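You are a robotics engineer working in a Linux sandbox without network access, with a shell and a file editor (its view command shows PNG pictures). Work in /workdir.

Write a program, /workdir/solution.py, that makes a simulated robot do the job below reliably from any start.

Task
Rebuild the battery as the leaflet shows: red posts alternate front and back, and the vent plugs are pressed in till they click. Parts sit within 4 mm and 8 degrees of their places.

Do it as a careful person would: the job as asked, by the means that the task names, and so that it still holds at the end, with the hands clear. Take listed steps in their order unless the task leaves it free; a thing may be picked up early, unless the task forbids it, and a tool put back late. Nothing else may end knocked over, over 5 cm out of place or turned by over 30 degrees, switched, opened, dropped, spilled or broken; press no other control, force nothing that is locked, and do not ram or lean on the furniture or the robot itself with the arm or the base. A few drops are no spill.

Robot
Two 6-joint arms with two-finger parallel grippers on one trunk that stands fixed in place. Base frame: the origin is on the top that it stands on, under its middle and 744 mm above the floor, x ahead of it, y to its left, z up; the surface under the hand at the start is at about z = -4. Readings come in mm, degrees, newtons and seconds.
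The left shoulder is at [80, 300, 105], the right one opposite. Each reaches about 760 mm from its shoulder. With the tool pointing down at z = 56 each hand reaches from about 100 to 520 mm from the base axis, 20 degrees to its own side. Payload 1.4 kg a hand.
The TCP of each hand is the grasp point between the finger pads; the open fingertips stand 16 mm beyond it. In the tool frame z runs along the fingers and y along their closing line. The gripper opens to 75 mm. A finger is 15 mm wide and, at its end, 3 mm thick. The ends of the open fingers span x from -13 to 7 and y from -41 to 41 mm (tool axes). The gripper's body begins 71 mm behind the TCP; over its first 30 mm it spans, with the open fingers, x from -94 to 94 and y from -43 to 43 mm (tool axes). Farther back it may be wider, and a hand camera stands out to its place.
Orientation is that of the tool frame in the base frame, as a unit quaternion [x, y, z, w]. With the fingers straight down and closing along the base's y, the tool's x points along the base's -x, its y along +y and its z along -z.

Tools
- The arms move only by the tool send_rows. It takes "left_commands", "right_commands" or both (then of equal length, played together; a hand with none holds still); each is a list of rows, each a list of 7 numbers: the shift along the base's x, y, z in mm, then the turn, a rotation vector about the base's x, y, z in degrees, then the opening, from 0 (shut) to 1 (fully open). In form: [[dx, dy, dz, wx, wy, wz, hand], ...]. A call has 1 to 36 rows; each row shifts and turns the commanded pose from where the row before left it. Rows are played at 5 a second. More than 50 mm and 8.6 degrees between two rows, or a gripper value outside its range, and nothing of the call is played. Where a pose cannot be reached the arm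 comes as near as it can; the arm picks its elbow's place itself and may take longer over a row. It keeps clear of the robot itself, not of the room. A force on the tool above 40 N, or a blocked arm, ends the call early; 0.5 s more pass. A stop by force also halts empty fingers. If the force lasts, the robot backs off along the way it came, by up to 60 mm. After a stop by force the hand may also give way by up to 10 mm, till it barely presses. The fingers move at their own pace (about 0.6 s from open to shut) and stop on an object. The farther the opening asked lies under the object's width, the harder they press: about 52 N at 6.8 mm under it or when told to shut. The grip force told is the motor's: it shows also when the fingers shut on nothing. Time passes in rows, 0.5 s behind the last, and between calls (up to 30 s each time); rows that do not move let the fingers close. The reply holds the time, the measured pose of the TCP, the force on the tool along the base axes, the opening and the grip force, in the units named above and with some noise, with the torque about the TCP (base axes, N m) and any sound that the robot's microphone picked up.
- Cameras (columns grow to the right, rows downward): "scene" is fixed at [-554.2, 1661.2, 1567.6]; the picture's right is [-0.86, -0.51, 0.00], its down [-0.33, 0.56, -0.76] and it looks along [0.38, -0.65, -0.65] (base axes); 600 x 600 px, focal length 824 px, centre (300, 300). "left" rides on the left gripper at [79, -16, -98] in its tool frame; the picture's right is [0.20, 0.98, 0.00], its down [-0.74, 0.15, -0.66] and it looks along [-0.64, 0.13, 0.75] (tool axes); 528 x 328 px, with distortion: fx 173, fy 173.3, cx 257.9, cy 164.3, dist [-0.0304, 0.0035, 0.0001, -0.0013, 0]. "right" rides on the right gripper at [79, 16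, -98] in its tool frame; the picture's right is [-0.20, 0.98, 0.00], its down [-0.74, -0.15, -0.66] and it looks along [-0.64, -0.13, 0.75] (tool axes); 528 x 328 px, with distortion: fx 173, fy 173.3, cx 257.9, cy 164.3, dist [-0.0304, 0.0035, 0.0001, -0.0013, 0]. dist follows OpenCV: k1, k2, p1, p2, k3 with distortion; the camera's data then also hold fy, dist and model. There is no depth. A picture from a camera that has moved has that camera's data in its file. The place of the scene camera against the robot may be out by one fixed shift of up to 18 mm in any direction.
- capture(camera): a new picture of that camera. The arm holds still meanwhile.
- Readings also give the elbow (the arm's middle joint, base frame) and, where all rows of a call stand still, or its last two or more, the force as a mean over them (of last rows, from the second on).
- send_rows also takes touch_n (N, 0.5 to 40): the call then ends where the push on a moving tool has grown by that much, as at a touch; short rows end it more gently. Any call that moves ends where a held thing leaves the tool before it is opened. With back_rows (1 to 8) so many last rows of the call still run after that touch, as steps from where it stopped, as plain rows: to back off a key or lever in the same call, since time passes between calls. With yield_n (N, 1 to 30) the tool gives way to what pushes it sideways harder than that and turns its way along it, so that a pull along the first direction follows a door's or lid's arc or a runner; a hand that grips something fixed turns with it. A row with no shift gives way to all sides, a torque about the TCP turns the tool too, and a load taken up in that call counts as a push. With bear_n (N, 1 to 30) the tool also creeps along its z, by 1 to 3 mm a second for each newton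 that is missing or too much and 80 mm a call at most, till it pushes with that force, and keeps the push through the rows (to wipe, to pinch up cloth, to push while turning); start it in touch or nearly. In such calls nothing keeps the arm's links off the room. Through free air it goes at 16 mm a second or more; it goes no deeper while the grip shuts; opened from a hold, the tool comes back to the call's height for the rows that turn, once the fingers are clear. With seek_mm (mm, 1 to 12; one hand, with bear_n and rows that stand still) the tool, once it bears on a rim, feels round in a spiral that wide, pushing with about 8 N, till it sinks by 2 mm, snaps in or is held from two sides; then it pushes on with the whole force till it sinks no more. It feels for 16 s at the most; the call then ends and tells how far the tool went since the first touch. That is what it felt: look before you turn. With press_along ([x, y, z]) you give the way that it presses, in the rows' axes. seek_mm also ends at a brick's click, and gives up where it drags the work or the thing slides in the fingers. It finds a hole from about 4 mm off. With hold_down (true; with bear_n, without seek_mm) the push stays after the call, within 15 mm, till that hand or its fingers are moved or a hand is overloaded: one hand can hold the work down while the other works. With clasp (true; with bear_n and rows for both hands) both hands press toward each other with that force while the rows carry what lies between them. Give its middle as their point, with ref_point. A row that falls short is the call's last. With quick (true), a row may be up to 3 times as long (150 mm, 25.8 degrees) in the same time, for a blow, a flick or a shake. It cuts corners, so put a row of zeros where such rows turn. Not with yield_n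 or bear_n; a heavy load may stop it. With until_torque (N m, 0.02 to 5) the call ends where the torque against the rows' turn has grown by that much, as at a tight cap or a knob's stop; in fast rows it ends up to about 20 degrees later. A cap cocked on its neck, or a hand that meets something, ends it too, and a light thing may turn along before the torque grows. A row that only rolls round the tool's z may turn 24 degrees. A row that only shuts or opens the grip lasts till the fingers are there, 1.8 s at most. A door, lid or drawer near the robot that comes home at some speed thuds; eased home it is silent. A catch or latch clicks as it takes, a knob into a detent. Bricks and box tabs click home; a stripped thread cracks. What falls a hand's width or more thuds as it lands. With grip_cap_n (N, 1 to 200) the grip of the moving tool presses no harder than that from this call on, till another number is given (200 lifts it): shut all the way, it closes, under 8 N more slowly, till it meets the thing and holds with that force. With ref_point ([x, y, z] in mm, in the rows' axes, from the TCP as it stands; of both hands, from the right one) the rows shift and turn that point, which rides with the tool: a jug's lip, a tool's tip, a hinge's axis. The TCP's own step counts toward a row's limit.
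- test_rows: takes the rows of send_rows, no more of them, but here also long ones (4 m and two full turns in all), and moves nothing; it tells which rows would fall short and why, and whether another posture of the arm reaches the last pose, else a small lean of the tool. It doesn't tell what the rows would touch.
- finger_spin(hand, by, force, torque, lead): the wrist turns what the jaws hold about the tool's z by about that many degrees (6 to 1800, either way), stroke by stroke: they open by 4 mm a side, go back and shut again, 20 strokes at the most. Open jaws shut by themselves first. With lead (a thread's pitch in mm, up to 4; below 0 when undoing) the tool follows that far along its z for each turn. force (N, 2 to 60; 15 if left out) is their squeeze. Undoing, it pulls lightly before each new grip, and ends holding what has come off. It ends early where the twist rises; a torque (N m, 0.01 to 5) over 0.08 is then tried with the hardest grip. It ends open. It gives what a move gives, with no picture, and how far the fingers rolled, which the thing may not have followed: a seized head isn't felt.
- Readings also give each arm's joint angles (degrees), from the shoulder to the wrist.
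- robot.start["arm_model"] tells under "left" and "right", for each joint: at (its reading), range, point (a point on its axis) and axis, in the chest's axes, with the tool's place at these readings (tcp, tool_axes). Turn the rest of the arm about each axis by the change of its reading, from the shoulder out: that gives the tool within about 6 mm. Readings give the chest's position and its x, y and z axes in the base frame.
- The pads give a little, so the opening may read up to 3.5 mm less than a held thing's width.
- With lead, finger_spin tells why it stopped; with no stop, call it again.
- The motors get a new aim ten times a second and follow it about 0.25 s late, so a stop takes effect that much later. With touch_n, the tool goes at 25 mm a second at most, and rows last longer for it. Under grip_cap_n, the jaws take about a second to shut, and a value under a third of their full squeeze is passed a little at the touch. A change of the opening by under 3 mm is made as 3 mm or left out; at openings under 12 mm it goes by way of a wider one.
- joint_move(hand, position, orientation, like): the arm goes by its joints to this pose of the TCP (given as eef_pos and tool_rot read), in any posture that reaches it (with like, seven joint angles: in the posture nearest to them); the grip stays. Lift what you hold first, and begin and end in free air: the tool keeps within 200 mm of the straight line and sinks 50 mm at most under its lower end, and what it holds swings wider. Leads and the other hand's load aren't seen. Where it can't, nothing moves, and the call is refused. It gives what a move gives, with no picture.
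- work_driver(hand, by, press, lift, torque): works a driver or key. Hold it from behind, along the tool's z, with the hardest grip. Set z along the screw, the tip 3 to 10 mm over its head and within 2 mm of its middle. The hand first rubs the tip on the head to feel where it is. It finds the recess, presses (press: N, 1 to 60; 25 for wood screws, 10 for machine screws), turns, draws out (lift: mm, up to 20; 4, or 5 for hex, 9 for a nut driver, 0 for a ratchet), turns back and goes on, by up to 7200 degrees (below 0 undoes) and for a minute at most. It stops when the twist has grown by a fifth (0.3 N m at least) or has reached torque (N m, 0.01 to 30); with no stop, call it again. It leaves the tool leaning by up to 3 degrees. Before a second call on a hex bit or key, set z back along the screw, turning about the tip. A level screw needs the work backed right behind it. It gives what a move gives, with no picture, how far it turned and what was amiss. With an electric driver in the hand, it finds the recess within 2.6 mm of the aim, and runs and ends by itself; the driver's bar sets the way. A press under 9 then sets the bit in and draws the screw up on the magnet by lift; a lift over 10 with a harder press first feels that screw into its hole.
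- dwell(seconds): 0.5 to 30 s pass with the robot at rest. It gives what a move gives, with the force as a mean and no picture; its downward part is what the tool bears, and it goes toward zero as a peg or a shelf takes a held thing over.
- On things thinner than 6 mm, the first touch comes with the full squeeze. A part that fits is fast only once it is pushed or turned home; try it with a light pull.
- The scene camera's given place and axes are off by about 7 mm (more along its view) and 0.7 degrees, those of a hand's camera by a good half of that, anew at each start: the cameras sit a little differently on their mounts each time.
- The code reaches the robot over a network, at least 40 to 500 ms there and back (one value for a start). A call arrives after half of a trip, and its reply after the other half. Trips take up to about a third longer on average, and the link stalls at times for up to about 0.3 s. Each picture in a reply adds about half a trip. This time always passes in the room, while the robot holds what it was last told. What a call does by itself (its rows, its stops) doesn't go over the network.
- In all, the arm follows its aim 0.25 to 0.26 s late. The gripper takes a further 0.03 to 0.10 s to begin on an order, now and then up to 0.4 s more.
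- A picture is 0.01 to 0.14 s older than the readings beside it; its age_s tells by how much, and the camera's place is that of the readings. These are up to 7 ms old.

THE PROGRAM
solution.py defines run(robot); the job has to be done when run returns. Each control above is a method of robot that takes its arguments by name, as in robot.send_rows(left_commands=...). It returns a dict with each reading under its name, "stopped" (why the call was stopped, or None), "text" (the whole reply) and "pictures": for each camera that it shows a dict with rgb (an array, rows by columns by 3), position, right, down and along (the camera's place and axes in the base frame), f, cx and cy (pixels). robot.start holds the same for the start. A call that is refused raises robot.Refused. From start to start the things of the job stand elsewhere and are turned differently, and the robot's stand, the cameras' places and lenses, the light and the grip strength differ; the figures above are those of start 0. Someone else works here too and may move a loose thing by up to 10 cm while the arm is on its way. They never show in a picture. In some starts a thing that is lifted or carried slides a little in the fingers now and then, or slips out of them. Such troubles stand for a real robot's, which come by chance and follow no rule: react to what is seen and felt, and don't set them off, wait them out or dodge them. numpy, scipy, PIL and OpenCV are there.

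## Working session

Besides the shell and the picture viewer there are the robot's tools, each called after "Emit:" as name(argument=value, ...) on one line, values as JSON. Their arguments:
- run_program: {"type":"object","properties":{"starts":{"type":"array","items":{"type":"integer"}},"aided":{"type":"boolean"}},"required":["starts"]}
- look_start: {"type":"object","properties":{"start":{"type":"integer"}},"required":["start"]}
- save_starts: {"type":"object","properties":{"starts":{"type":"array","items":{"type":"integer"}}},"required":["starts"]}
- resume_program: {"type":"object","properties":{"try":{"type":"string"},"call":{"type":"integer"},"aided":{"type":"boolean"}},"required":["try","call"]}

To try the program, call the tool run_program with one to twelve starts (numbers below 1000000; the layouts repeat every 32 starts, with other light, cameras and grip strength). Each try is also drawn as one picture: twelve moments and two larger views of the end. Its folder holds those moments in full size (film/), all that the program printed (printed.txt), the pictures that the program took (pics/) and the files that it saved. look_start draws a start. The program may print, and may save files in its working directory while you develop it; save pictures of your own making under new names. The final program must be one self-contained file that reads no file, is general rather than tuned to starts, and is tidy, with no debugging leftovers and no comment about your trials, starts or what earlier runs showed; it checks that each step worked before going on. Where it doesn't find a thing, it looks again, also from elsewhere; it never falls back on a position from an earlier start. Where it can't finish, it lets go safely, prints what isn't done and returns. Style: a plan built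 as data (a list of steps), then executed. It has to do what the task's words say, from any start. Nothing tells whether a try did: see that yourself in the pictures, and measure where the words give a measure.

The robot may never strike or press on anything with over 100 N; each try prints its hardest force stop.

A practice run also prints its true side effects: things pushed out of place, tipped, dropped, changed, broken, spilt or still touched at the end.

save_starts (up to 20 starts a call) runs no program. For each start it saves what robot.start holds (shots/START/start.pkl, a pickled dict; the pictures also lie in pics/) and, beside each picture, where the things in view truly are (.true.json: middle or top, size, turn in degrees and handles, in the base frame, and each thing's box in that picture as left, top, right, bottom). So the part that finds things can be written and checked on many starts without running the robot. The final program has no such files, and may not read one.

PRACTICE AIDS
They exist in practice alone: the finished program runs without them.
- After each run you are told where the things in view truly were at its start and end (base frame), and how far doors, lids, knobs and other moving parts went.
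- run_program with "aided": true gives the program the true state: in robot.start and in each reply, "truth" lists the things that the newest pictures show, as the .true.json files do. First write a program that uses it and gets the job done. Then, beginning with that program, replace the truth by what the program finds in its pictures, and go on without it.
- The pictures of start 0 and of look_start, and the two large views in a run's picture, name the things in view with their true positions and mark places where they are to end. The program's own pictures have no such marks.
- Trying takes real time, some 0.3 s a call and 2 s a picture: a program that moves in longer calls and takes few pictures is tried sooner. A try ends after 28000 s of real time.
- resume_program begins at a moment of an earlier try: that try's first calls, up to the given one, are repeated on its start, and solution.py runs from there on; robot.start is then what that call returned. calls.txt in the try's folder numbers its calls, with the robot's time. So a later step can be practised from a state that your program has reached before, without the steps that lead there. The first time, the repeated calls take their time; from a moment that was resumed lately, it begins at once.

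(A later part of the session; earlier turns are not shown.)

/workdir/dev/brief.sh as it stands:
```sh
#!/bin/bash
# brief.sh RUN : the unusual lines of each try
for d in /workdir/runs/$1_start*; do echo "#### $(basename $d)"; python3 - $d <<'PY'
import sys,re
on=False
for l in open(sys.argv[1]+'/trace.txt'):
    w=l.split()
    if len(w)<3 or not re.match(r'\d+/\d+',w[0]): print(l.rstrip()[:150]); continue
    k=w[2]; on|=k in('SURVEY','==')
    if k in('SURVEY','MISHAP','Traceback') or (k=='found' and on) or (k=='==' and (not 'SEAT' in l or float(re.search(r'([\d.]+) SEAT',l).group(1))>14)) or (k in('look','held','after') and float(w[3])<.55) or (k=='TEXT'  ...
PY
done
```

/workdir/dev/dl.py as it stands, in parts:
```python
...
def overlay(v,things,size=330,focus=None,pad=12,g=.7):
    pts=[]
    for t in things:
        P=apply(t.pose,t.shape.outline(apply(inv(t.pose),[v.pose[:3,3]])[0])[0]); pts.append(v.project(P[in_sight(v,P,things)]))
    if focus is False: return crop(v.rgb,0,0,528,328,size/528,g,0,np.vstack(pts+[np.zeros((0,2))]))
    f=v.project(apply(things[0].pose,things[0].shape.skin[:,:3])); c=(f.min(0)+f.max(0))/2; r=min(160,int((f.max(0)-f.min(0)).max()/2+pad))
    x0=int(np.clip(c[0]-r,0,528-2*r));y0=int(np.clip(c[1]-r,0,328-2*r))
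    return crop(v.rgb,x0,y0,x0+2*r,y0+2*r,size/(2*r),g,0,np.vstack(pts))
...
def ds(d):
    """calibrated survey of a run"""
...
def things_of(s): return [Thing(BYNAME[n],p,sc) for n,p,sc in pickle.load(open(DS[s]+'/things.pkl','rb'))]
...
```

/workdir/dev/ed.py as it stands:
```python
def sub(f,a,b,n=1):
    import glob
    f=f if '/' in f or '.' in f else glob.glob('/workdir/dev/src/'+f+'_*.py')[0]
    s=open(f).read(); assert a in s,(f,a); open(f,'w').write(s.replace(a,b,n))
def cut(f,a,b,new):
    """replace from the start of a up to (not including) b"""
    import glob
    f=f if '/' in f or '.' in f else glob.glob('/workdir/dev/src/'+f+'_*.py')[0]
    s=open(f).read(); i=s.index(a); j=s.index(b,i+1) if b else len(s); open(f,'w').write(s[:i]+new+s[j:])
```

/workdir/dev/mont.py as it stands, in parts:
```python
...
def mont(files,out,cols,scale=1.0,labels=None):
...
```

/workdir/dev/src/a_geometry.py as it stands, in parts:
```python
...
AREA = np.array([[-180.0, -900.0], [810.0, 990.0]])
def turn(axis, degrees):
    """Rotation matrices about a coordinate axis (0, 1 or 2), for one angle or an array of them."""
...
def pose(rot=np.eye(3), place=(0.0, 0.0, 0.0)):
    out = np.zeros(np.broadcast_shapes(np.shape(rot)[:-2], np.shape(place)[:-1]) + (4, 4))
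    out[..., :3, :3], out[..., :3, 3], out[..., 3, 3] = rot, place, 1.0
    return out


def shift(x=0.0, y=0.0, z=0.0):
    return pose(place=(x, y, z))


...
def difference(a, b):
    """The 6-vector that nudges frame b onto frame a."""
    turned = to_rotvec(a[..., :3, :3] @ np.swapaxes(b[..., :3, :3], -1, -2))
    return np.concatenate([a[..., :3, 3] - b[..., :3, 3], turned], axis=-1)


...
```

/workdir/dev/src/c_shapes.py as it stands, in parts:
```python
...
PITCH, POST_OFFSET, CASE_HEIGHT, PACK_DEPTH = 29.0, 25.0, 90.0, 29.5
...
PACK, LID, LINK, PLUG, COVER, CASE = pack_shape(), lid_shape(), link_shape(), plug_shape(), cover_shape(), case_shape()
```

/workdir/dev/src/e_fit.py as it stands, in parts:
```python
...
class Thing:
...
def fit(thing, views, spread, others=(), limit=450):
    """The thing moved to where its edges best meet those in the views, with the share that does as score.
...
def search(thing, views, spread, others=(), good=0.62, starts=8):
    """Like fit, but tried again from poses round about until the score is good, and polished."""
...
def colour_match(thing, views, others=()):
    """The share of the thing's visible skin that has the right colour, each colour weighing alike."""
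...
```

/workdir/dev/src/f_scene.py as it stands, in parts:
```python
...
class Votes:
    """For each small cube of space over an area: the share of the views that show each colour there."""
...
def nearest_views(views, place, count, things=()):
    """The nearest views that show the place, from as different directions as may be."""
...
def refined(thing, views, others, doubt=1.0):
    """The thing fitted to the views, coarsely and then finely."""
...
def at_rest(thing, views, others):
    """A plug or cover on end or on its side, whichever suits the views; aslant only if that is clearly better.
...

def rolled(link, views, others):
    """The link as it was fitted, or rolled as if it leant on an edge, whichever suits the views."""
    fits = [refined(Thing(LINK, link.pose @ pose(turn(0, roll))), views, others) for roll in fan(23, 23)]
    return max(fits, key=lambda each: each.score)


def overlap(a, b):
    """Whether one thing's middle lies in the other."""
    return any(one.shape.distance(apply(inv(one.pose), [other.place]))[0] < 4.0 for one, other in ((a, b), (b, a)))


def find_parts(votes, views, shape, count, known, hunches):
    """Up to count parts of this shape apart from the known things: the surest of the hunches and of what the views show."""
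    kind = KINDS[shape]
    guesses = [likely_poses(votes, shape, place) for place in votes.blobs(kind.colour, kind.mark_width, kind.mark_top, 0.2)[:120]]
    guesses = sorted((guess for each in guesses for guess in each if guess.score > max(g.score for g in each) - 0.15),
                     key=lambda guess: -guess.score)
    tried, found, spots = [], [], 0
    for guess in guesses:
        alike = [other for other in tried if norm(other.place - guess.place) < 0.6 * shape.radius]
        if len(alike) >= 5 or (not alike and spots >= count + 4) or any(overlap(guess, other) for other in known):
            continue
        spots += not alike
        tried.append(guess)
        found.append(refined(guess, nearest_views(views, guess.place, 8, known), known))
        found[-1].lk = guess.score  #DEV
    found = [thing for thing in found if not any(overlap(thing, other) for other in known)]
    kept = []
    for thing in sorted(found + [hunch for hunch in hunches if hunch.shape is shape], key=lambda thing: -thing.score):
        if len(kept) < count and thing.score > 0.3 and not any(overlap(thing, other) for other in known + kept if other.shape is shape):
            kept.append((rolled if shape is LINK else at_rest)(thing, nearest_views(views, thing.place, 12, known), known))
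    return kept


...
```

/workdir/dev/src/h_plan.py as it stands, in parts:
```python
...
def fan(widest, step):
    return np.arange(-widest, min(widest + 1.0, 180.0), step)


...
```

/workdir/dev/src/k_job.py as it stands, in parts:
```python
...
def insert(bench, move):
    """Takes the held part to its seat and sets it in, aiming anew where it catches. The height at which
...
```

```bash
cd /workdir/dev && sed -n 120,228p src/c_shapes.py; cat > q61.py <<'EOF'
from dl import *
# case candidates
s=int(sys.argv[1]); vs,cal,G=ds(s); th=things_of(s); c=th[0]
w=nearest_views(vs,c.place,8,[])
mont([overlay(v,[c],330) for v in w],'/workdir/view/a.png',4,1)
print('as is',fit(c,w,[.1,.1,.01,.01,.01,.1]).score,colour_match(c,w))
for flip in (0,180):
  for dx in (-14,-7,0,7,14):
    for dy in (-7,0,7):
        r=refined(Thing(CASE,c.pose@shift(dx,dy,0)@pose(turn(2,flip))),w,[]); print(flip,dx,dy,'%.2f'%r.score,difference(r.pose,c.pose))
EOF
python3 q61.py 29
```

```text
        self.skin = self.skin[self.distance(lifted) > 0.0]
        points = np.vstack([self.skin[:, :3], self.edges[:, :3]])
        self.low, self.high, self.radius = points.min(0), points.max(0), norm(points).max()
        return self

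    def distance(self, points):
        """A lower bound of how far points (n x 3, in the thing's axes) lie outside it."""
        return (points @ self.solids[:, :, :3].transpose(0, 2, 1) - self.solids[:, None, :, 3]).max(2).min(0)

    def hides(self, eye, points):
        """Which points cannot be seen from the eye because of this thing (all in its own axes)."""
        normals, offsets = self.solids[:, :, :3], self.solids[:, :, 3] - 0.4
        rate = (points - eye).astype(np.float32) @ normals.transpose(1, 2, 0).astype(np.float32)
        crossing = (offsets - normals @ eye).T[:, None, :].astype(np.float32) / np.where(rate == 0, 1e-9, rate)
        enter = np.where(rate < 0, crossing, 0.0).max(0)
        return (enter < np.minimum(np.where(rate >= 0, crossing, 1.0).min(0), 1.0)).any(1)

    def outline(self, eye):
        """Edge points that face the eye: places, tangents, outward directions, colours, darker flags."""
        edges, rounds = self.edges, self.rounds
        sight = unit(eye - edges[:, :3])
        first, second = np.sum(sight * edges[:, 6:9], 1), np.sum(sight * edges[:, 9:12], 1)
        outward = (first[:, None] * edges[:, 9:12] * (first > 0)[:, None]
                   + np.where(first > 0, 0.0, second)[:, None] * edges[:, 6:9])
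        shown = (first > 0.08) | ((second > 0.08) & (edges[:, 13] == 0))
        flat = (eye - rounds[:, :3]) * [1, 1, 0]
        near = np.minimum(rounds[:, 3] / np.maximum(norm(flat), 1e-6), 1.0)[:, None]
        side = np.sqrt(1 - near ** 2) * np.cross(UP, unit(flat))
        spokes = np.vstack([near * unit(flat) + side, near * unit(flat) - side])
        rounds = np.vstack([rounds, rounds])
        return (np.vstack([edges[shown, :3], rounds[:, :3] + rounds[:, 3:4] * spokes]),
                np.vstack([edges[shown, 3:6], np.broadcast_to(UP, spokes.shape)]),
                np.vstack([outward[shown], spokes]),
                np.concatenate([edges[shown, 12], rounds[:, 4]]).astype(int),
                np.concatenate([edges[shown, 13], np.zeros(len(rounds))]))



PITCH, POST_OFFSET, CASE_HEIGHT, PACK_DEPTH = 29.0, 25.0, 90.0, 29.5
CELLS = (np.arange(6) - 2.5) * PITCH


def pack_shape():
    """A plate pack standing on end, its red post toward +y."""
    shape = Shape(5.0)
    shape.box((-11.5, -36.5, -54.0), (11.5, 36.5, 15.0), (GREY, ANY, ANY), edges=False)
    shape.box((-10.3, -37.8, -54.8), (10.3, 37.8, 17.0), ANY)
    shape.spacing = 3.0
    for y, colour in ((POST_OFFSET, RED), (-POST_OFFSET, GREY)):
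        shape.box((-11.4, y - 7.0, 15.5), (11.4, y + 7.0, 22.3), colour)
        shape.round(0.0, y, 22.3, 52.5, 4.45, GREY, rims=(colour == RED, False))
        shape.round(0.0, y, 52.5, 55.0, 4.45, colour, 2.7, rims=(colour == RED, True))
    return shape.finish()


def lid_shape():
    shape = Shape(6.0)
    shape.box((-93.0, -46.5, -12.0), (93.0, 46.5, 2.0), GREY)
    for x in CELLS:
        shape.round(x, 0.0, 2.0, 12.0, 8.5, GREY)
        shape.circle(np.array([x, 0.0, 12.0]), 5.7, GREY, hole=True)
        for y in (-POST_OFFSET, POST_OFFSET):
            shape.circle(np.array([x, y, 2.0]), 5.8, GREY, hole=True)
    return shape.finish()


def link_shape():
    shape = Shape(2.5)
    shape.box((-9.0, -5.7, -5.2), (9.0, 5.7, 5.2), GREY, edges=False)
    for side in (-1.0, 1.0):
        shape.round(side * PITCH / 2, 0.0, -5.5, 5.5, 8.0, GREY)
        for face in (-1.0, 1.0):
            shape.line((-9.0, 5.7 * side, 5.2 * face), (9.0, 5.7 * side, 5.2 * face), face * UP, (0, side, 0), GREY)
            shape.circle(np.array([side * PITCH / 2, 0.0, 5.5 * face]), 5.35, GREY, face * UP, hole=True)
    return shape.finish()


def plug_shape():
    shape = Shape(2.0)
    shape.round(0.0, 0.0, -1.3, 9.7, 8.9, YELLOW)
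    shape.round(0.0, 0.0, -8.0, -1.3, 5.7, YELLOW, rims=(False, False))
    shape.round(0.0, 0.0, -10.5, -8.0, 4.6, YELLOW, 5.7, rims=(True, False))
    return shape.finish()


def cover_shape():
    shape = Shape(2.0)
    shape.round(0.0, 0.0, -10.5, 10.5, 8.9, RED)
    shape.circle(np.array([0.0, 0.0, -10.5]), 5.3, RED, -UP, hole=True)
    return shape.finish()


def case_shape():
    """The case, with its origin in the middle of its rim, cell 1 toward -x and the label toward -y."""
    shape = Shape(8.0)
    shape.box((-89.0, -43.0, -CASE_HEIGHT), (89.0, 43.0, 0.0), BLACK)
    for side in (-1.0, 1.0):
        for x in CELLS:
            shape.line((x + 13.0 * side, -39.0, 0.0), (x + 13.0 * side, 39.0, 0.0), UP, (-side, 0, 0), ANY, 1)
            shape.line((x - 13.0, 39.2 * side, 0.0), (x + 13.0, 39.2 * side, 0.0), UP, (0, -side, 0), ANY, 1)
        shape.line((52.0 * side, -43.0, -62.0), (52.0 * side, -43.0, -23.3), (0, -1, 0), (side, 0, 0), YELLOW, 1)
        height = -42.7 + 19.4 * side
        shape.line((-52.0, -43.0, height), (52.0, -43.0, height), (0, -1, 0), side * UP, YELLOW, 1)
    x, y, z = shape.skin[:, :3].T
    shape.skin[(np.abs(x) < 52.0) & (y < -42.0) & (np.abs(z + 42.7) < 19.4), 6] = YELLOW
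    return shape.finish()


PACK, LID, LINK, PLUG, COVER, CASE = pack_shape(), lid_shape(), link_shape(), plug_shape(), cover_shape(), case_shape()
as is 0.40142786502838135 0.5209180667043344
0 -14 -7 0.13 [ 6.78 -9.44 -0.   -0.    0.   -3.23]
0 -14 0 0.12 [  2.33 -13.09  -0.    -0.     0.     7.31]
0 -14 7 0.13 [ -4.93 -13.53  -0.     0.     0.     1.46]
0 -7 -7 0.27 [ 8.26  0.85  0.    0.    0.   -0.17]
0 -7 0 0.33 [-0.02  0.03  0.    0.    0.    0.11]
0 -7 7 0.37 [-7.9  -0.83  0.    0.   -0.    0.4 ]
0 0 -7 0.27 [9.   1.   0.   0.   0.   0.08]
0 0 0 0.33 [-0.3  -0.02  0.    0.    0.    0.03]
0 0 7 0.43 [-11.97  -1.27   0.    -0.    -0.     0.35]
0 7 -7 0.27 [ 8.23  0.87  0.   -0.    0.   -0.1 ]
0 7 0 0.33 [ 0.03 -0.    0.    0.    0.   -0.03]
0 7 7 0.35 [-6.75 -0.7   0.    0.    0.    0.25]
0 14 -7 0.13 [ 3.91 12.17 -0.   -0.    0.   -1.41]
0 14 0 0.14 [-4.4  13.29  0.   -0.   -0.    8.24]
0 14 7 0.14 [-8.15 10.31  0.   -0.   -0.    1.4 ]
180 -14 -7 0.18 [  7.39  -6.31  -0.     0.     0.   166.12]
180 -14 0 0.36 [  0.22  -0.2    0.     0.    -0.   178.84]
180 -14 7 0.16 [ -7.56 -13.12   0.    -0.    -0.   179.36]
180 -7 -7 0.30 [  7.89   0.77   0.     0.    -0.   179.82]
180 -7 0 0.38 [  -0.02    0.06    0.     -0.      0.   -179.74]
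180 -7 7 0.40 [  -6.28   -0.63    0.     -0.      0.   -179.81]
180 0 -7 0.30 [  8.05   0.79   0.     0.    -0.   179.73]
180 0 0 0.37 [   0.06    0.01    0.     -0.      0.   -179.85]
180 0 7 0.40 [  -6.72   -0.67    0.     -0.      0.   -179.84]
180 7 -7 0.30 [   8.45    0.9     0.     -0.      0.   -179.8 ]
180 7 0 0.37 [  -0.14    0.02    0.     -0.      0.   -179.88]
180 7 7 0.47 [ -10.97   -1.1     0.     -0.      0.   -179.78]
180 14 -7 0.14 [  6.52  13.92  -0.    -0.     0.   176.11]
180 14 0 0.15 [  -1.3    12.47   -0.      0.     -0.   -179.72]
180 14 7 0.17 [ -8.22  11.24  -0.    -0.    -0.   177.87]
```

View /workdir/view/a.png

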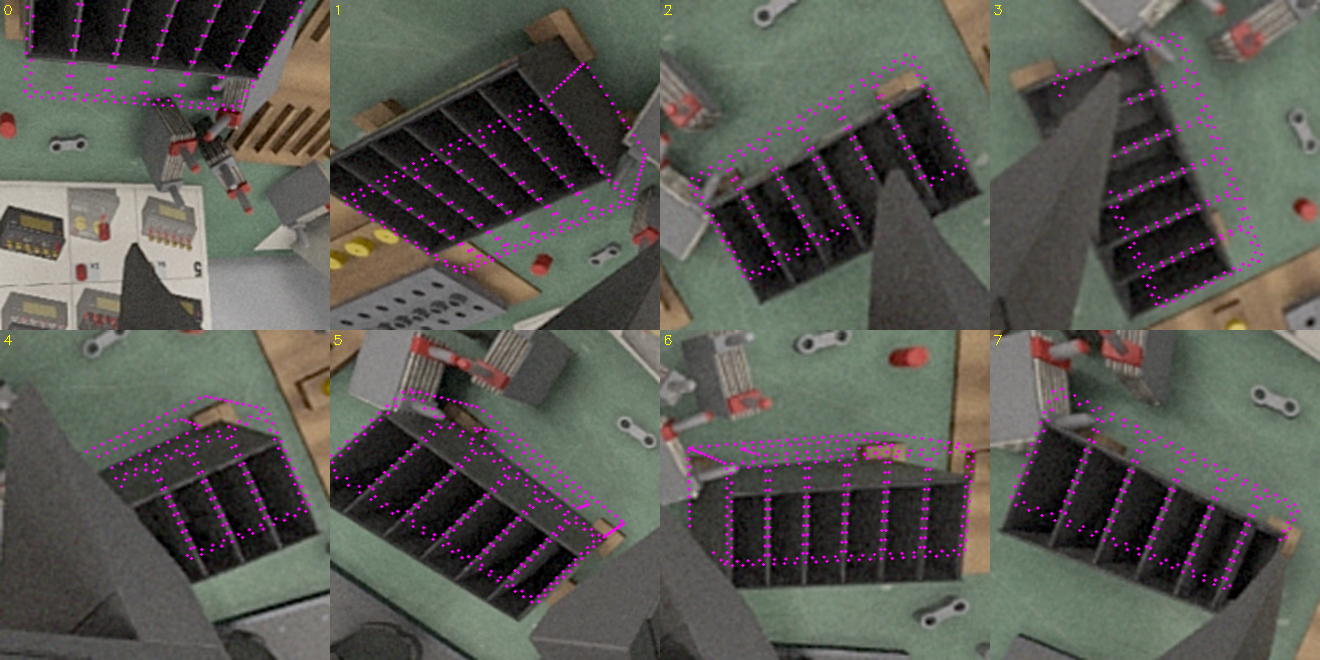

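```bash
cd /workdir/dev && cat > /tmp/e.py <<'EOF'
import sys; sys.path.insert(0,'/workdir/dev')
from ed import *
cut('f','def rolled(link, views, others):','def overlap(a, b):','''def best_variant(thing, changes, views, others):
    """The best of the fits that begin at the thing's pose with each of these changes."""
    return max((refined(Thing(thing.shape, thing.pose @ change), views, others) for change in changes), key=lambda each: each.score)


def reviewed(thing, views, others):
    """The thing checked against the poses that it is most easily mistaken for: a link may lean on an edge,
    and the case's cell walls fit as well when it is shifted. Its label tells which way round it stands."""
    near = nearest_views(views, thing.place, 12, others)
    if thing.shape is LINK:
        return best_variant(thing, pose(turn(0, fan(23, 23))), near, others)
    if thing.shape is CASE:
        for changes in ([shift(y=y) for y in fan(24, 6)], [shift(x) for x in fan(PITCH, PITCH / 3)]):
            thing = best_variant(thing, changes, near, others)
        ways = [thing, Thing(CASE, thing.pose @ pose(turn(2, 180.0)))]
        thing.ways = [colour_match(case, views, others) for case in ways]  #DEV
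        reviewed.ways = thing.ways  #DEV
        return refined(max(ways, key=lambda case: colour_match(case, views, others)), near, others)
    return at_rest(thing, near, others)


''')
sub('f','kept.append((rolled if shape is LINK else at_rest)(thing, nearest_views(views, thing.place, 12, known), known))','kept.append(reviewed(thing, views, known))')
EOF
python3 /tmp/e.py; grep -n "def fan" -A4 src/a_geometry.py; grep -n "def pose" -A10 src/a_geometry.py;  grep -n "def shift" -A4 src/a_geometry.py; grep -n "def overlap" -B4 -A3 src/f_scene.py
cat > q62.py <<'EOF'
from dl import *
# case finding on cached surveys
for s in map(int,sys.argv[1:]):
    vs,cal,G=ds(s); c=things_of(s)[0]; votes=Votes(vs,AREA,132.); t0=time.time()
    r=find_parts(votes,vs,CASE,1,[],[])
    if not r: print(s,'NONE'); continue
    r=r[0]; print(s,'%.2f>%.2f'%(c.score,r.score),difference(r.pose,c.pose)[[0,1,5]],'yaw %.0f'%np.degrees(np.arctan2(*r.pose[1::-1,0])),np.array(reviewed.ways),'%.0fs'%(time.time()-t0),flush=True)
EOF
python3 q62.py 29
```

```text
49:def pose(rot=np.eye(3), place=(0.0, 0.0, 0.0)):
50-    out = np.zeros(np.broadcast_shapes(np.shape(rot)[:-2], np.shape(place)[:-1]) + (4, 4))
51-    out[..., :3, :3], out[..., :3, 3], out[..., 3, 3] = rot, place, 1.0
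52-    return out
53-
54-
55-def shift(x=0.0, y=0.0, z=0.0):
56-    return pose(place=(x, y, z))
57-
58-
59-def lifted(frame, height):
55:def shift(x=0.0, y=0.0, z=0.0):
56-    return pose(place=(x, y, z))
57-
58-
59-def lifted(frame, height):
231-        return refined(max(ways, key=lambda case: colour_match(case, views, others)), near, others)
232-    return at_rest(thing, near, others)
233-
234-
235:def overlap(a, b):
236-    """Whether one thing's middle lies in the other."""
237-    return any(one.shape.distance(apply(inv(one.pose), [other.place]))[0] < 4.0 for one, other in ((a, b), (b, a)))
238-
29 0.33>0.64 [-23.23  -2.37 179.91] yaw -84 [0.75 0.85] 4s
```

```bash
cd /workdir/dev && grep -n "def fan" -A3 src/*.py; (timeout 560 python3 q62.py $(seq 0 2 31) > /tmp/a.txt 2>&1 & timeout 560 python3 q62.py $(seq 1 2 31) > /tmp/b.txt 2>&1; wait; cat /tmp/a.txt /tmp/b.txt | sort -n)
```

```text
src/h_plan.py:32:def fan(widest, step):
src/h_plan.py-33-    return np.arange(-widest, min(widest + 1.0, 180.0), step)
src/h_plan.py-34-
src/h_plan.py-35-
0 0.58>0.60 [ 0.09 -0.09  0.06] yaw -95 [0.83 0.72] 5s
1 0.62>0.62 [ 0.09  0.08 -0.01] yaw -104 [0.86 0.75] 5s
2 0.62>0.63 [-0.1   0.05 -0.02] yaw -89 [0.85 0.75] 5s
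3 0.52>0.59 [ 0.67 -0.11  0.3 ] yaw -88 [0.84 0.73] 5s
4 0.63>0.63 [-0.07 -0.08  0.03] yaw -96 [0.84 0.72] 4s
5 0.64>0.65 [ 0.04  0.09 -0.06] yaw -79 [0.86 0.75] 5s
6 0.56>0.62 [-0.28  0.14 -0.06] yaw -90 [0.86 0.75] 5s
7 0.53>0.59 [ 0.12 -0.39 -0.27] yaw -89 [0.84 0.73] 5s
8 0.59>0.63 [ 0.36  0.08 -0.08] yaw -75 [0.83 0.72] 5s
9 0.59>0.60 [-0.09 -0.11 -0.19] yaw -95 [0.83 0.72] 4s
10 0.67>0.65 [0.01 0.   0.  ] yaw -101 [0.87 0.79] 5s
11 0.64>0.63 [0.08 0.1  0.08] yaw -103 [0.86 0.75] 5s
12 0.62>0.61 [-0.17 -0.03  0.09] yaw -93 [0.83 0.72] 5s
13 0.62>0.61 [-0.08  0.05 -0.04] yaw -99 [0.86 0.77] 5s
14 0.61>0.63 [-0.19 -0.2   0.01] yaw -76 [0.86 0.74] 5s
15 0.62>0.62 [ 0.04 -0.1   0.02] yaw -77 [0.84 0.72] 5s
16 0.64>0.65 [-0.05  0.01 -0.08] yaw -83 [0.86 0.74] 5s
17 0.56>0.61 [ 0.13 -0.13 -0.05] yaw -92 [0.84 0.72] 5s
18 0.62>0.62 [-0.16 -0.03  0.08] yaw -87 [0.86 0.76] 5s
19 0.62>0.62 [ 0.03 -0.12 -0.04] yaw -104 [0.87 0.76] 4s
20 0.58>0.61 [-0.23 -0.01 -0.02] yaw -99 [0.84 0.74] 4s
21 0.64>0.64 [-0.02 -0.03  0.09] yaw -95 [0.82 0.7 ] 5s
22 0.66>0.65 [ 0.01 -0.03  0.01] yaw -96 [0.86 0.75] 4s
23 0.52>0.58 [ 0.25 -0.06  0.07] yaw -101 [0.86 0.78] 4s
24 0.66>0.66 [ 0.01 -0.02  0.03] yaw -91 [0.86 0.75] 5s
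25 0.58>0.57 [-0.3   0.03  0.07] yaw -84 [0.83 0.73] 5s
26 0.59>0.61 [-0.1   0.02 -0.02] yaw -83 [0.84 0.74] 4s
27 0.62>0.61 [ 0.04 -0.01 -0.04] yaw -80 [0.84 0.74] 4s
28 0.62>0.60 [ 0.16  0.03 -0.04] yaw -102 [0.85 0.77] 4s
29 0.33>0.64 [-23.23  -2.37 179.91] yaw -84 [0.75 0.85] 5s
30 0.63>0.61 [-0.08 -0.06 -0.04] yaw -102 [0.86 0.77] 4s
31 0.59>0.58 [-0.11 -0.1  -0.02] yaw -91 [0.84 0.75] 4s
```

```bash
cd /workdir/dev && cat > /tmp/e.py <<'EOF'
import sys; sys.path.insert(0,'/workdir/dev')
from ed import *
sub('f','''    and the case's cell walls fit as well when it is shifted. Its label tells which way round it stands."""''','''    case and lid fit partly when they are shifted, and only its label tells which way round the case stands."""''')
sub('f','''    if thing.shape is CASE:
        for changes''','''    if thing.shape in (CASE, LID):
        for changes''')
sub('f','''        ways = [thing, Thing(CASE, thing.pose @ pose(turn(2, 180.0)))]
        thing.ways = [colour_match(case, views, others) for case in ways]  #DEV
        reviewed.ways = thing.ways  #DEV
        return refined(max(ways, key=lambda case: colour_match(case, views, others)), near, others)
''','''        ways = [thing, Thing(thing.shape, thing.pose @ pose(turn(2, 180.0)))]
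        return refined(max(ways, key=lambda way: colour_match(way, views, others)), near, others)
''')
sub('h','''def fan(widest, step):
    return np.arange(-widest, min(widest + 1.0, 180.0), step)


''','')
sub('a','''def lifted(frame, height):''','''def fan(widest, step):
    return np.arange(-widest, min(widest + 1.0, 180.0), step)


def lifted(frame, height):''')
EOF
python3 /tmp/e.py; mv ../runs/029_start29/things.pkl ../runs/029_start29/things_bad.pkl; for s in 25 28 30 31 4; do ./brief.sh 029 | sed -n "/start$s\$/,/####/p" | head -40; done
```

```text
#### 029_start25
97/64 t90 SURVEY 20 matched 18 rms [0.3 0.6 0.6] cpu 79 low [('case', np.float64(0.58))] 
117/68 t167 == pack 2 right [415.0 -26.5 54.7] w23 tilt 9>10 1.13 relay part 0>0 
159/76 t254 MISHAP stopped in row 5 (right hand): the held thing left the tool 
192/90 t308 found pack [110.4 -76.5 54.8] 0.42 0.67 T[-0.2 0.8 0.2] t0/0 
211/94 t352 == pack 4 left [520.7 124.3 55.1] w23 tilt 20>19 2.14 relay part 0>0 
255/102 t454 == pack 5 right [151.5 116.8 16.1] w59 tilt 9>10 7.44 posts part 90>90 
257/103 t465 == pack 5 left [150.9 117.2 15.2] w71 tilt 4>0 11.66 relay part 93>90 
264/104 t496 MISHAP the fingers don't get round it 
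294/118 t552 found pack [151.2 116.4 16.0] 95.62 0.72 T[-0.2 -0.0 -1.0] t93/95 
294/118 t552 found pack [288.8 231.5 23.6] 84.52 0.67 T[ 0.0 0.9 -2.7] t79/84 
294/118 t552 == pack 5 left [288.8 231.5 23.6] w71 tilt 13>10 12.10 relay part 84>90 
298/119 t577 == pack 5 left [288.6 231.9 21.8] w71 tilt 14>10 13.61 relay part 80>90 
316/122 t614 == pack 5 right [130.0 -20.0 11.4] w59 tilt 0>0 6.23 posts part 90>90 
336/126 t665 == pack 5 left [130.0 -20.0 54.8] w23 tilt 0>0 0.73 relay part 0>0 
373/133 t753 == pack 6 left [151.2 116.4 16.0] w71 tilt 10>10 14.86 relay part 95>90 
390/136 t790 == pack 6 left [130.0 -20.0 11.4] w59 tilt 40>50 14.22 posts part 90>0 
453/148 t930 MISHAP stopped in row 5 (right hand): the held thing left the tool 
487/162 t984 found link [ 320.7 -425.3 10.3] 0.58 0.69 T[-0.1 -0.2 0.6] t0/0 
682/189 t1405 == vent plug of cell 6 right [ 394.6 -346.7 14.1] w17 tilt 0>0 1.62 relay part 90>90 
#### 029_start28
#### 029_start28
97/64 t86 SURVEY 20 matched 16 rms [0.6 1.0 0.4] cpu 85 low [] 
129/71 t185 held 0.54 [ 0.6 -0.1 2.2 -0.8 -5.5 0.8] T[-1.1 0.6 -1.2] t0/5 23.70 
158/75 t250 MISHAP it doesn't go in 
196/90 t314 found pack [468.7 239.3 53.8] 0.34 0.64 T[-0.2 0.9 1.4] t0/0 
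245/101 t422 held 0.54 [ 1.2 -1.7 -0.9 1.0 0.7 2.3] T[-0.2 0.8 1.6] t1/1 23.70 
270/106 t470 == pack 6 left [606.8 470.6 54.8] w23 tilt 49>50 9.11 relay part 0>0 
299/111 t533 MISHAP stopped in row 5 (left hand): the held thing left the tool 
333/125 t584 found pack [251.4 373.6 54.8] 0.21 0.71 T[0.4 1.0 0.4] t0/0 
355/129 t640 == lid right [ 416.4 -140.0 21.1] w46 tilt 5>0 0.77 relay part 5>0 
466/148 t877 == link of cells 5 and 6 left [406.3 111.1 8.6] w45 tilt 3>19 5.53 relay part 23>0 
#### 029_start29
#### 029_start30
97/64 t83 SURVEY 20 matched 18 rms [0.3 0.3 0.4] cpu 88 low [] 
174/80 t269 == pack 5 left [305.2 659.1 11.6] w59 tilt 29>59 15.01 posts part 89>0 
210/87 t344 == pack 6 left [680.7 537.2 55.4] w23 tilt 59>59 16.45 relay part 0>0 
224/90 t375 held 0.54 [ 0.5 -0.0 -0.1 -0.0 -0.1 -0.0] T[ 7.7 -1.9 -1.0] t2/1 23.90 
345/111 t621 == link of cells 5 and 6 right [ 435.1 -109.2 10.9] w45 tilt 14>10 3.26 relay part 15>0 
491/127 t919 == vent plug of cell 6 right [353.9 -98.8 11.7] w17 tilt 0>0 3.12 relay part 90>90 
#### 029_start31
#### 029_start31
97/64 t75 SURVEY 20 matched 16 rms [0.6 0.8 0.7] cpu 85 low [] 
201/86 t308 == pack 6 left [357.3 613.7 28.7] w71 tilt 15>0 11.34 relay part 75>90 
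203/87 t314 == pack 6 left [356.7 616.1 27.7] w71 tilt 17>0 11.45 relay part 72>90 
222/90 t351 == pack 6 left [130.0 60.0 11.4] w59 tilt 40>50 13.21 posts part 90>0 
487/128 t868 == vent plug of cell 6 left [348.9 62.1 9.8] w17 tilt 15>14 3.34 relay part 89>90 
#### 029_start4
#### 029_start4
97/64 t94 SURVEY 20 matched 18 rms [0.4 0.6 0.4] cpu 84 low [] 
```

```bash
cd /workdir/dev && awk -F/ '$1>=115 && $1<=215' ../runs/029_start28/trace.txt | grep -v "settle\|recheck" | cut -c1-150; echo; awk -F/ '$1>=257 && $1<=264' ../runs/029_start25/trace.txt | cut -c1-150
```

```text
115/67 t160  lowered 75.00 [ 1.4 -0.2  1.0  0.0 -0.2 -0.1]
116/67 t163  lowered 33.46 [ 0.7  0.4  2.3  0.1 -0.2  0.0]
119/68 t166  base 0.61 [-0.9 -0.1 -0.3  0.2  0.2  0.2]
119/68 t166  after 0.78 [-0.3 -0.9 -0.3 -0.5  1.1 -0.6] T[ 0.2 -0.3  0.7] t0/0 False
119/68 t166 DONE plate pack of cell 1
119/68 t166 == plate pack of cell 2 left [460.7 224.6  54.8] w23 tilt 19>20 5.57 SEAT part 0>0
121/69 t170  look 0.75 [ 0.7  0.3 -1.4  0.5 -0.5 -0.3] T[0.2 0.2 1.8] t0/0
123/69 t175  at grasp [-0.2  0.1  0.7 -0.2  0.1  0.2]
124/69 t176  width 23.70 [-0.0 -0.1  0.9 -0.3  0.0  0.1] 59.40
126/70 t178  held 0.62 [-0.6  1.2 -0.1 -0.0 -0.7 -0.4] T[-0.2 -1.1  1.5] t1/0 23.70
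129/71 t185  held 0.54 [ 0.6 -0.1  2.2 -0.8 -5.5  0.8] T[-1.1  0.6 -1.2] t0/5 23.70
129/71 t185  base 0.60 [-1.5 -0.5 -0.6  0.2  0.2  0.2]
133/71 t196  lowered 75.00 [-0.3  1.3 10.7  0.0 -1.2  0.2]
133/71 t196  caught [0.0 0.0] [-0.3  1.3 85.7] [0.0 0.0]
135/72 t198  held 0.57 [ 1.1 -1.4 -0.5  1.0  0.9  1.8] T[-0.3  1.7 -1.1] t5/1 23.70
135/72 t198  base 0.56 [-0.7 -0.2 -0.5  0.1  0.1  0.2]
139/72 t209  lowered 75.00 [ 0.8  0.6  2.2  0.2 -0.2 -0.6]
140/72 t212  lowered 31.67 [-0.8  0.3  9.7  0.3 -0.9 -1.3]
140/72 t212  caught [ 2.8 -2.1] [ 2.0 -1.8 41.4] [0.0 0.0]
142/73 t214  held 0.57 [-0.4 -0.1 -0.0  0.1 -0.6  0.3] T[ 0.3  0.8 -2.2] t4/0 23.70
142/73 t214  base 0.54 [-1.1  0.6 -0.4  0.0  0.2  0.5]
146/73 t225  lowered 75.00 [-0.0 -0.3 11.2  0.0 -1.1  0.1]
146/73 t225  caught [-4.2 -0.7] [-4.2 -1.0 86.2] [0.0 0.0]
148/74 t227  held 0.58 [-0.1 -0.3 -0.2  0.1 -0.3  0.4] T[ 0.1  1.8 -1.3] t4/0 23.70
148/74 t227  base 0.55 [-1.3 -0.2 -0.4  0.0  0.2  0.3]
152/74 t237  lowered 75.00 [-0.9 -0.4 14.9 -0.0 -1.7  0.1]
152/74 t237  caught [3.5 2.8] [ 2.6  2.4 89.9] [0.0 0.0]
154/75 t240  held 0.56 [ 1.1 -0.4 -0.7  0.3  1.1  0.2] T[ 1.2  2.0 -2.7] t5/1 23.70
154/75 t240  base 0.56 [-1.1 -0.1 -0.5  0.1  0.2  0.3]
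158/75 t250  lowered 75.00 [-1.6 -0.0 14.4  0.3 -1.7  0.1]
158/75 t250  caught [-2.8  4.2] [-4.4  4.2 89.4] [0.0 0.0]
158/75 t250 MISHAP it doesn't go in
162/76 t258  held 0.64 [-0.1  1.9  2.8 -0.7  2.2 -2.8] T[-1.0  0.8  0.5] t4/2 23.70
165/76 t263  put down [-0.8 -0.6  2.0  0.2 -0.3 -0.1] T[-1.6  0.2  0.4] t1/0
196/90 t314   found pack [468.7 239.3  53.8] 0.34 0.64 T[-0.2  0.9  1.4] t0/0
196/90 t314 == plate pack of cell 2 left [282.4 413.2  55.4] w23 tilt 9>10 5.40 SEAT part 0>0
200/91 t338  look 0.75 [ 0.2  0.7 -1.3  0.1  0.1 -0.2] T[-0.3  0.1  1.1] t0/0
203/91 t346  at grasp [ 0.5 -0.2  0.9 -0.0  0.0 -0.3]
204/91 t347  width 23.70 [ 0.1 -0.2  0.8 -0.0  0.0 -0.3] 58.80
206/92 t349  held 0.64 [ 0.0  0.6 -0.5  0.2 -0.1  0.1] T[0.6 0.0 0.6] t1/0 23.70
209/93 t354  held 0.55 [ 0.4 -1.4 -0.2  0.7  0.3  2.3] T[0.3 1.5 1.6] t1/0 23.70
209/93 t354  base 0.58 [-0.4  0.2 -0.4  0.0  0.1  0.4]
211/93 t360  lowered 75.00 [-0.5 -0.3  1.1 -0.1  0.3 -0.8]
212/93 t363  lowered 33.80 [-0.4 -0.5  2.1 -0.1  0.3 -0.8]
215/94 t366  base 0.56 [-0.2  0.9 -0.3  0.0  0.2  0.4]
215/94 t366  after 0.77 [ 0.1  0.6 -0.3 -0.4  0.4  0.2] T[-0.5  1.0  0.7] t0/0 False
215/94 t366 DONE plate pack of cell 2
215/94 t366 == plate pack of cell 3 left [274.8 545.1  55.4] w23 tilt 9>10 5.17 SEAT part 0>0

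257/103 t465  look 0.69 [-0.6  0.4 -0.9  0.9 -4.9 -1.2] T[ 0.1  0.1 -0.3] t94/93
257/103 t465 == plate pack of cell 5 left [150.9 117.2  15.2] w71 tilt 4>0 11.66 relay part 93>90
260/104 t486  look 0.69 [ 0.9 -1.3  0.1  0.1 -1.5 -0.2] T[-0.7  1.4 -0.4] t94/94
261/104 t489    settle [ 0.1 -1.3  0.7 -0.3  0.1  0.0] [ 0.0 -0.0 -0.2 -0.0 -0.2 -0.0]
262/104 t491    settle [ 0.2  0.7 -0.7  0.1  0.1  0.0] [ 0.2  0.0  0.1 -0.1 -0.1 -0.1]
263/104 t494    settle [ 0.4 -1.0  0.6 -0.1 -0.1  0.0] [-0.0  0.1 -0.2  0.0  0.1  0.0]
264/104 t496  at grasp [-0.7 -0.1 14.3 -0.3 -0.1 -0.3]
264/104 t496 MISHAP the fingers don't get round it
```

```bash
cd /workdir/dev && grep -h " held " ../runs/02[6-9]*/trace.txt | python3 -c "
import sys,re
import numpy as np
n=0
for l in sys.stdin:
    m=re.search(r'held ([\d.]+) \[([^\]]*)\] (?:T\[([^\]]*)\] t(\d+)/(\d+))? *([\d.]+)',l)
    if not m: continue
    d=np.array(m.group(2).split(),float); n+=1
    if np.abs(d[3:]).max()>4 or np.abs(d[:3]).max()>3.5: print(re.sub(r' +',' ',l.strip()))
print(n)
" | cut -c1-130 | tail -70; cat src/d_arm.py | sed -n 120,258p
```

```text
655/221 t1177 held 0.71 [-1.0 -0.0 4.2 0.3 -1.9 0.4] 16.30
711/239 t1298 held 0.74 [-3.6 0.6 1.7 0.0 3.2 3.0] 16.30
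726/242 t1338 held 0.74 [-0.6 0.9 -0.3 0.9 -1.2 -4.4] 16.30
513/203 t891 held 0.49 [-1.0 -1.2 0.1 0.2 1.5 7.6] T[ 0.2 0.6 -0.6] t1/2 14.70
647/273 t1070 held 0.50 [-1.7 0.7 0.6 -0.3 6.3 -0.1] T[-0.7 -0.5 0.2] t3/6 43.80
259/97 t420 held 0.83 [ 1.5 0.0 4.2 0.8 -0.1 2.1] T[ 0.9 -1.2 0.8] t0/0 45.00
651/168 t1260 held 0.64 [-1.4 -0.2 1.5 -0.4 -7.4 -0.0] T[-0.1 -1.3 5.2] t69/82 16.60
669/171 t1300 held 0.92 [ 0.2 0.1 0.1 -0.3 -5.4 -1.1] T[1.0 0.6 4.8] t1/5 16.50
685/172 t1329 held 0.58 [ 4.5 -0.5 0.5 4.8 2.3 5.2] T[ 2.9 5.2 -1.9] t5/87 16.60
1135/278 t2200 held 0.65 [ 1.3 -0.8 -0.2 -0.2 -5.5 -0.1] T[ 0.2 -5.1 2.0] t31/6 16.50
215/89 t393 held 0.67 [ 5.0 0.1 10.7 0.6 -16.2 -0.2] T[ 1.5 -0.0 0.4] t75/74 58.60
218/90 t402 held 0.45 [ -4.3 -2.5 29.7 0.2 -16.8 -4.0] T[ -3.2 34.2 -21.7] t2/74 58.20
545/144 t1134 held 0.77 [-1.5 -0.7 0.7 0.7 -5.1 2.1] T[-0.5 -4.0 2.3] t102/95 16.30
168/79 t266 held 0.49 [ 4.7 -2.6 -2.4 1.3 -10.0 -3.0] T[ 2.7 -0.5 -12.8] t2/10 23.60
176/80 t284 held 0.72 [-2.5 2.6 14.5 -0.8 0.8 3.1] T[-2.2 -2.7 0.5] t1/1 23.60
205/85 t344 held 0.38 [ -7.8 -8.3 5.4 -0.7 -14.9 -1.2] T[-21.9 -0.0 -22.8] t0/15 8.30
288/108 t512 held 0.73 [ 3.2 0.4 4.2 0.3 -8.1 -1.0] T[ 0.7 -0.4 -0.1] t61/62 58.50
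335/124 t606 held 0.79 [ -0.3 -0.2 13.0 -2.3 -16.0 1.0] T[ 0.5 -2.3 0.1] t65/65 58.50
705/229 t1364 held 0.68 [-1.0 0.1 -0.1 -0.6 -0.3 -4.6] T[-0.3 -0.4 -0.1] t0/1 14.50
270/107 t443 held 0.73 [ 8.6 -0.4 7.8 -2.1 15.1 2.6] T[ 1.0 -0.5 -0.0] t75/74 58.30
349/121 t601 held 0.66 [-0.5 0.6 -0.2 -0.2 -0.8 4.8] T[-0.8 1.1 0.5] t0/0 14.80
204/86 t348 held 0.77 [ 1.3 0.2 10.4 -0.9 -3.0 -0.0] T[ 0.4 -0.5 0.5] t3/2 23.60
575/153 t1092 held 0.90 [-1.6 0.9 1.6 -0.3 -5.5 -1.2] T[0.5 1.5 2.8] t0/5 16.30
181/83 t328 held 0.70 [ 7.0 0.4 6.0 5.8 6.5 -6.8] T[0.8 3.3 1.4] t84/83 8.10
184/84 t340 held 0.63 [16.1 0.4 11.3 -1.1 22.0 -1.1] T[-2.8 0.2 4.1] t22/22 8.10
571/191 t1137 held 0.64 [ 1.2 0.6 -1.0 0.5 -4.5 -0.5] T[ -0.3 56.5 -18.7] t0/4 16.60
204/86 t363 held 0.64 [ 2.6 0.5 9.0 0.8 -11.0 -0.8] T[-0.9 0.6 -0.5] t69/69 58.40
207/87 t372 held 0.59 [-19.1 -0.7 56.1 13.0 -81.9 4.4] T[1.3 0.0 0.1] t8/8 56.80
612/185 t1262 held 0.49 [-3.5 3.1 1.4 -0.9 -5.6 4.9] T[-4.2 2.8 3.2] t151/6 16.50
618/186 t1276 held 0.52 [-4.3 -6.8 6.5 -3.8 3.0 0.5] T[-1.4 11.9 7.6] t158/4 16.50
647/191 t1334 held 0.57 [ 3.6 3.8 4.8 -3.7 -6.9 3.6] T[-4.2 7.3 11.6] t157/8 16.50
397/126 t724 held 0.55 [ 2.5 -2.4 -1.0 2.7 -1.1 10.7] T[ 0.5 0.3 -0.4] t1/6 14.80
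597/295 t1018 held 0.48 [ 0.8 0.4 2.1 1.1 -6.7 0.8] T[-0.8 0.1 0.7] t8/6 43.60
993/432 t1834 held 0.68 [-1.4 0.5 -1.5 -0.4 8.7 -1.1] 16.80
227/97 t399 held 0.69 [ 1.7 -0.1 5.9 -0.0 3.2 -0.1] T[0.8 1.3 0.9] t4/3 23.80
259/103 t475 held 0.66 [ 8.0 2.8 16.4 -8.7 19.9 3.2] T[-1.0 -0.8 0.7] t72/71 58.00
303/119 t559 held 0.60 [ 2.2 0.8 11.6 2.3 -14.5 -1.1] T[-0.7 0.6 -1.2] t76/76 58.50
365/139 t684 held 0.66 [ 2.5 1.2 15.2 1.0 21.0 -0.1] T[0.2 0.2 0.2] t60/59 58.50
306/106 t507 held 0.58 [ 0.2 -0.2 -0.8 -0.8 -1.0 4.8] T[-2.4 0.5 0.8] t1/1 14.70
325/124 t642 held 0.77 [ -2.5 1.1 12.4 1.2 -15.2 0.3] T[ 0.4 -0.1 -1.2] t75/76 58.50
328/125 t650 held 0.64 [ -6.9 -0.2 15.1 2.4 -20.9 1.0] T[-2.7 1.8 3.3] t22/20 58.50
564/176 t1165 held 0.68 [-1.2 2.5 -1.0 1.0 -4.7 -5.4] T[-0.0 -1.5 1.1] t4/4 14.60
129/71 t185 held 0.54 [ 0.6 -0.1 2.2 -0.8 -5.5 0.8] T[-1.1 0.6 -1.2] t0/5 23.70
1329/421 t2510 held 0.79 [ 6.9 -1.3 6.4 8.2 5.4 -7.8] T[ 4.3 -0.2 2.5] t7/5 8.40
413/120 t768 held 0.60 [-0.5 1.8 -2.2 4.1 0.6 1.2] T[ 1.8 -2.9 -1.7] t0/3 16.70
502/129 t949 held 0.88 [-0.9 0.8 -1.0 0.0 7.7 -0.1] 16.40
157/77 t224 held 0.61 [ 2.2 -0.1 5.7 -0.1 -1.6 -0.0] T[-0.2 -0.8 1.4] t1/0 23.80
290/103 t489 held 0.62 [ 0.3 0.1 -1.8 2.6 1.5 4.1] T[ 0.4 1.4 -1.3] t1/3 14.80
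262/97 t484 held 0.61 [ 0.4 -0.5 0.4 0.6 0.8 5.1] T[-0.1 1.1 0.4] t0/1 14.50
1082
        return tools

    def near(self, tools):
        """Joint readings for a pose or several, eased as far as need be."""
        eased = self.eased(np.reshape(tools, (-1, 4, 4)), max(self.opening, self.width), 0.3)
        return self.joints_for(eased.reshape(tools.shape))

    def leaning(self, joints, newtons):
        """How far beyond these readings the soft joints must be sent to push the held part up so hard."""
        points, axes, tool = arm_chain(self.hand, joints)
        return 0.001 * newtons * np.cross(axes, apply(tool, self.held[None, :3, 3]) - points)[..., 2] / STIFFNESS

    def commands_for(self, path):
        return forward(self.hand, np.clip(path + self.bias + self.leaning(path, 9.81 * self.load), *JOINT_STOPS))

    def rows_along(self, path):
        commands = self.commands_for(path)
        steps = difference(commands, np.concatenate([[self.command], commands[:-1]]))
        pieces = np.maximum(norm(steps[:, :3]) / 49.0, norm(steps[:, 3:]) / 8.4).astype(int) + 1
        self.aim, self.command = path[-1], commands[-1]
        return np.repeat(steps / pieces[:, None], pieces, 0)

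    def play(self, path, **options):
        play_together({self: np.asarray(path)}, **options)

    def line(self, tool, stride):
        """The path straight to a pose, in steps of at most stride mm."""
        step = difference(tool, self.target)
        count = int(max(norm(step[:3]), 4.0 * norm(step[3:])) / stride) + 1
        return unbroken(self.aim, self.near(nudged(self.target, np.outer(np.arange(1, count + 1) / count, step))))

    def creep(self, tool, stride):
        """Goes straight to a pose while a tremor keeps the joints' friction from bending the way."""
        path = self.line(tool, stride)
        sizes = np.append(np.ones(len(path)), [1.5, 1.3, 1.0, 0.7, 0.0])
        self.play(np.vstack([path, [path[-1]] * 5]) + tremor(sizes))

    def settle(self, tool, tolerance):
        """Comes to rest at a pose in free air: a fading tremor, and what is still missed goes into the bias."""
        path = self.line(tool, 25.0)
        for gain in (0.7, 0.5, 0.4):
            self.play(np.vstack([path, path[-1] + tremor([2.0, 1.7, 1.4, 1.1, 0.85, 0.6, 0.0])]))
            path, miss = path[-1:], self.miss
            trace('   settle', miss, self.aim - self.joints)  #DEV
            if max(norm(miss[:3] * [1, 1, 0.6]), 0.8 * norm(miss[3:])) < tolerance:
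                break
            self.learn(gain)

    def learn(self, gain):
        """Adds a share of what is missed to the bias, which may shift the tool by 12 mm at the most."""
        bias = self.bias + gain * (self.aim - self.joints)
        effect = difference(*forward(self.hand, [self.aim + bias, self.aim]))
        self.bias = bias * 12.0 / max(norm(effect * [1, 1, 1, 3, 3, 3]), 12.0)

    def grip(self, opening):
        self.opening = opening
        self.play([self.aim] * 2)

    def press(self, newtons):
        """Pushes the held part straight down, by degrees up to this force, and eases off at a click. Returns
        the force at hand: a tilted tool gives less, as the aim may lie only so far beyond where it is."""
        rest = self.aim
        lag = difference(*forward(self.hand, [rest + self.leaning(rest, 1.0), rest]))
        newtons = min(newtons, 95.0 / norm(lag[:3]), 18.5 / norm(lag[3:]))
        for force in np.linspace(0.0, newtons, round(newtons / 6.0) + 1)[1:]:
            self.play(rest + self.leaning(rest, -force) + tremor([1.0, 1.0, 0.0]))
            trace('   press', force, difference(self.tool, self.tool_at(rest)), self.robot.last[self.hand + '_wrist_force'], self.clicked)  #DEV
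            if self.clicked:
                break
        self.play(np.linspace(self.aim, rest + self.leaning(rest, -3.0), 4)[1:])
        return newtons

    def regain_command(self):
        """After a stop the robot's own aim is unknown; a move to a full pose sets it anew."""
        if self.adrift:
            here = self.commands_for(self.joints)
            with suppress(self.robot.Refused):
                reply = self.robot.joint_move(hand=self.hand, position=here[:3, 3].tolist(),
                                              orientation=Rotation.from_matrix(here[:3, :3]).as_quat().tolist())
                self.adrift, self.aim, self.command = False, self.joints, here
                self.take_reply(reply)

    def take_reply(self, reply):
        for arm in (self, self.partner):
            arm.note(reply)
        if interruption(reply):
            raise Mishap(interruption(reply))


def interruption(reply):
    """Why a call was cut short, if it was."""
    if "out of reach" in reply.get("text", ""):
        return "the arm fell short"
    return (reply.get("stopped") or "").split(";")[0]


def unbroken(start, path):
    """The path up to where it jumps."""
    path = np.vstack([start, path])
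    path = path[np.logical_and.accumulate(np.abs(np.diff(path, axis=0, prepend=path[:1])).max(1) < 30.0)]
    return path[1:] if len(path) > 1 else path


def tremor(sizes):
    """Joint offsets that alternate from row to row, in units of the play that friction leaves."""
    return np.outer((-1.0) ** np.arange(len(sizes), 0, -1) * sizes, DEAD_BAND * [1, 1, -1, 1, 1, 1])


def play_together(paths, **options):
    """Takes the arms along their paths."""
    leader, steps = next(iter(paths)), {arm: arm.rows_along(path) for arm, path in paths.items()}
    rows = {arm: np.zeros((max(map(len, steps.values())), 7)) for arm in paths}
    for arm, table in rows.items():
        table[:len(steps[arm]), :6], table[:, 6] = steps[arm], min(arm.opening / FULL_OPENING, 1.0)
    for first in range(0, len(table), 36):
        commands = {arm.hand + "_commands": table[first:first + 36].tolist() for arm, table in rows.items()}
        leader.take_reply(leader.robot.send_rows(**commands, **options))


def joint_line(start, end, stride=40.0):
    """Joint readings from start (left out) to end, in steps of at most stride mm at the tool."""
    shares = np.linspace(0.0, 1.0, 41)
    tools = forward("left", start + shares[:, None] * (end - start))
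    steps = difference(tools[1:], tools[:-1])
    way = np.cumsum(np.append(0.0, np.maximum(norm(steps[:, :3]), 5.8 * norm(steps[:, 3:])) + 1e-6))
    marks = np.linspace(0.0, way[-1], int(way[-1] / stride) + 2)[1:]
    return start + np.interp(marks, way, shares)[:, None] * (end - start)


def mask_robot(view, tool, opening, balls):
    """Marks the pixels of the view that its own gripper, or an arm's balls, may cover."""
    height, width = view.clear.shape
    rays = view.rays(np.mgrid[1.5:width:4, 1.5:height:4].T.reshape(-1, 2))
    centres = balls - view.pose[:3, 3]
    covered = (rays @ centres.T > np.sqrt(np.maximum(norm(centres) ** 2 - LINK_RADIUS ** 2, 1.0))).any(1)
    covered = cv2.resize(covered.reshape(-1, len(range(2, width, 4))).astype(np.uint8), (width, height))
    for corners in gripper_shape(opening).hulls:
        cv2.fillConvexPoly(covered, cv2.convexHull(np.round(view.project(apply(tool, corners))).astype(np.int32)), 1)
    view.clear = 1 - cv2.dilate(covered, np.ones((5, 5)))
```

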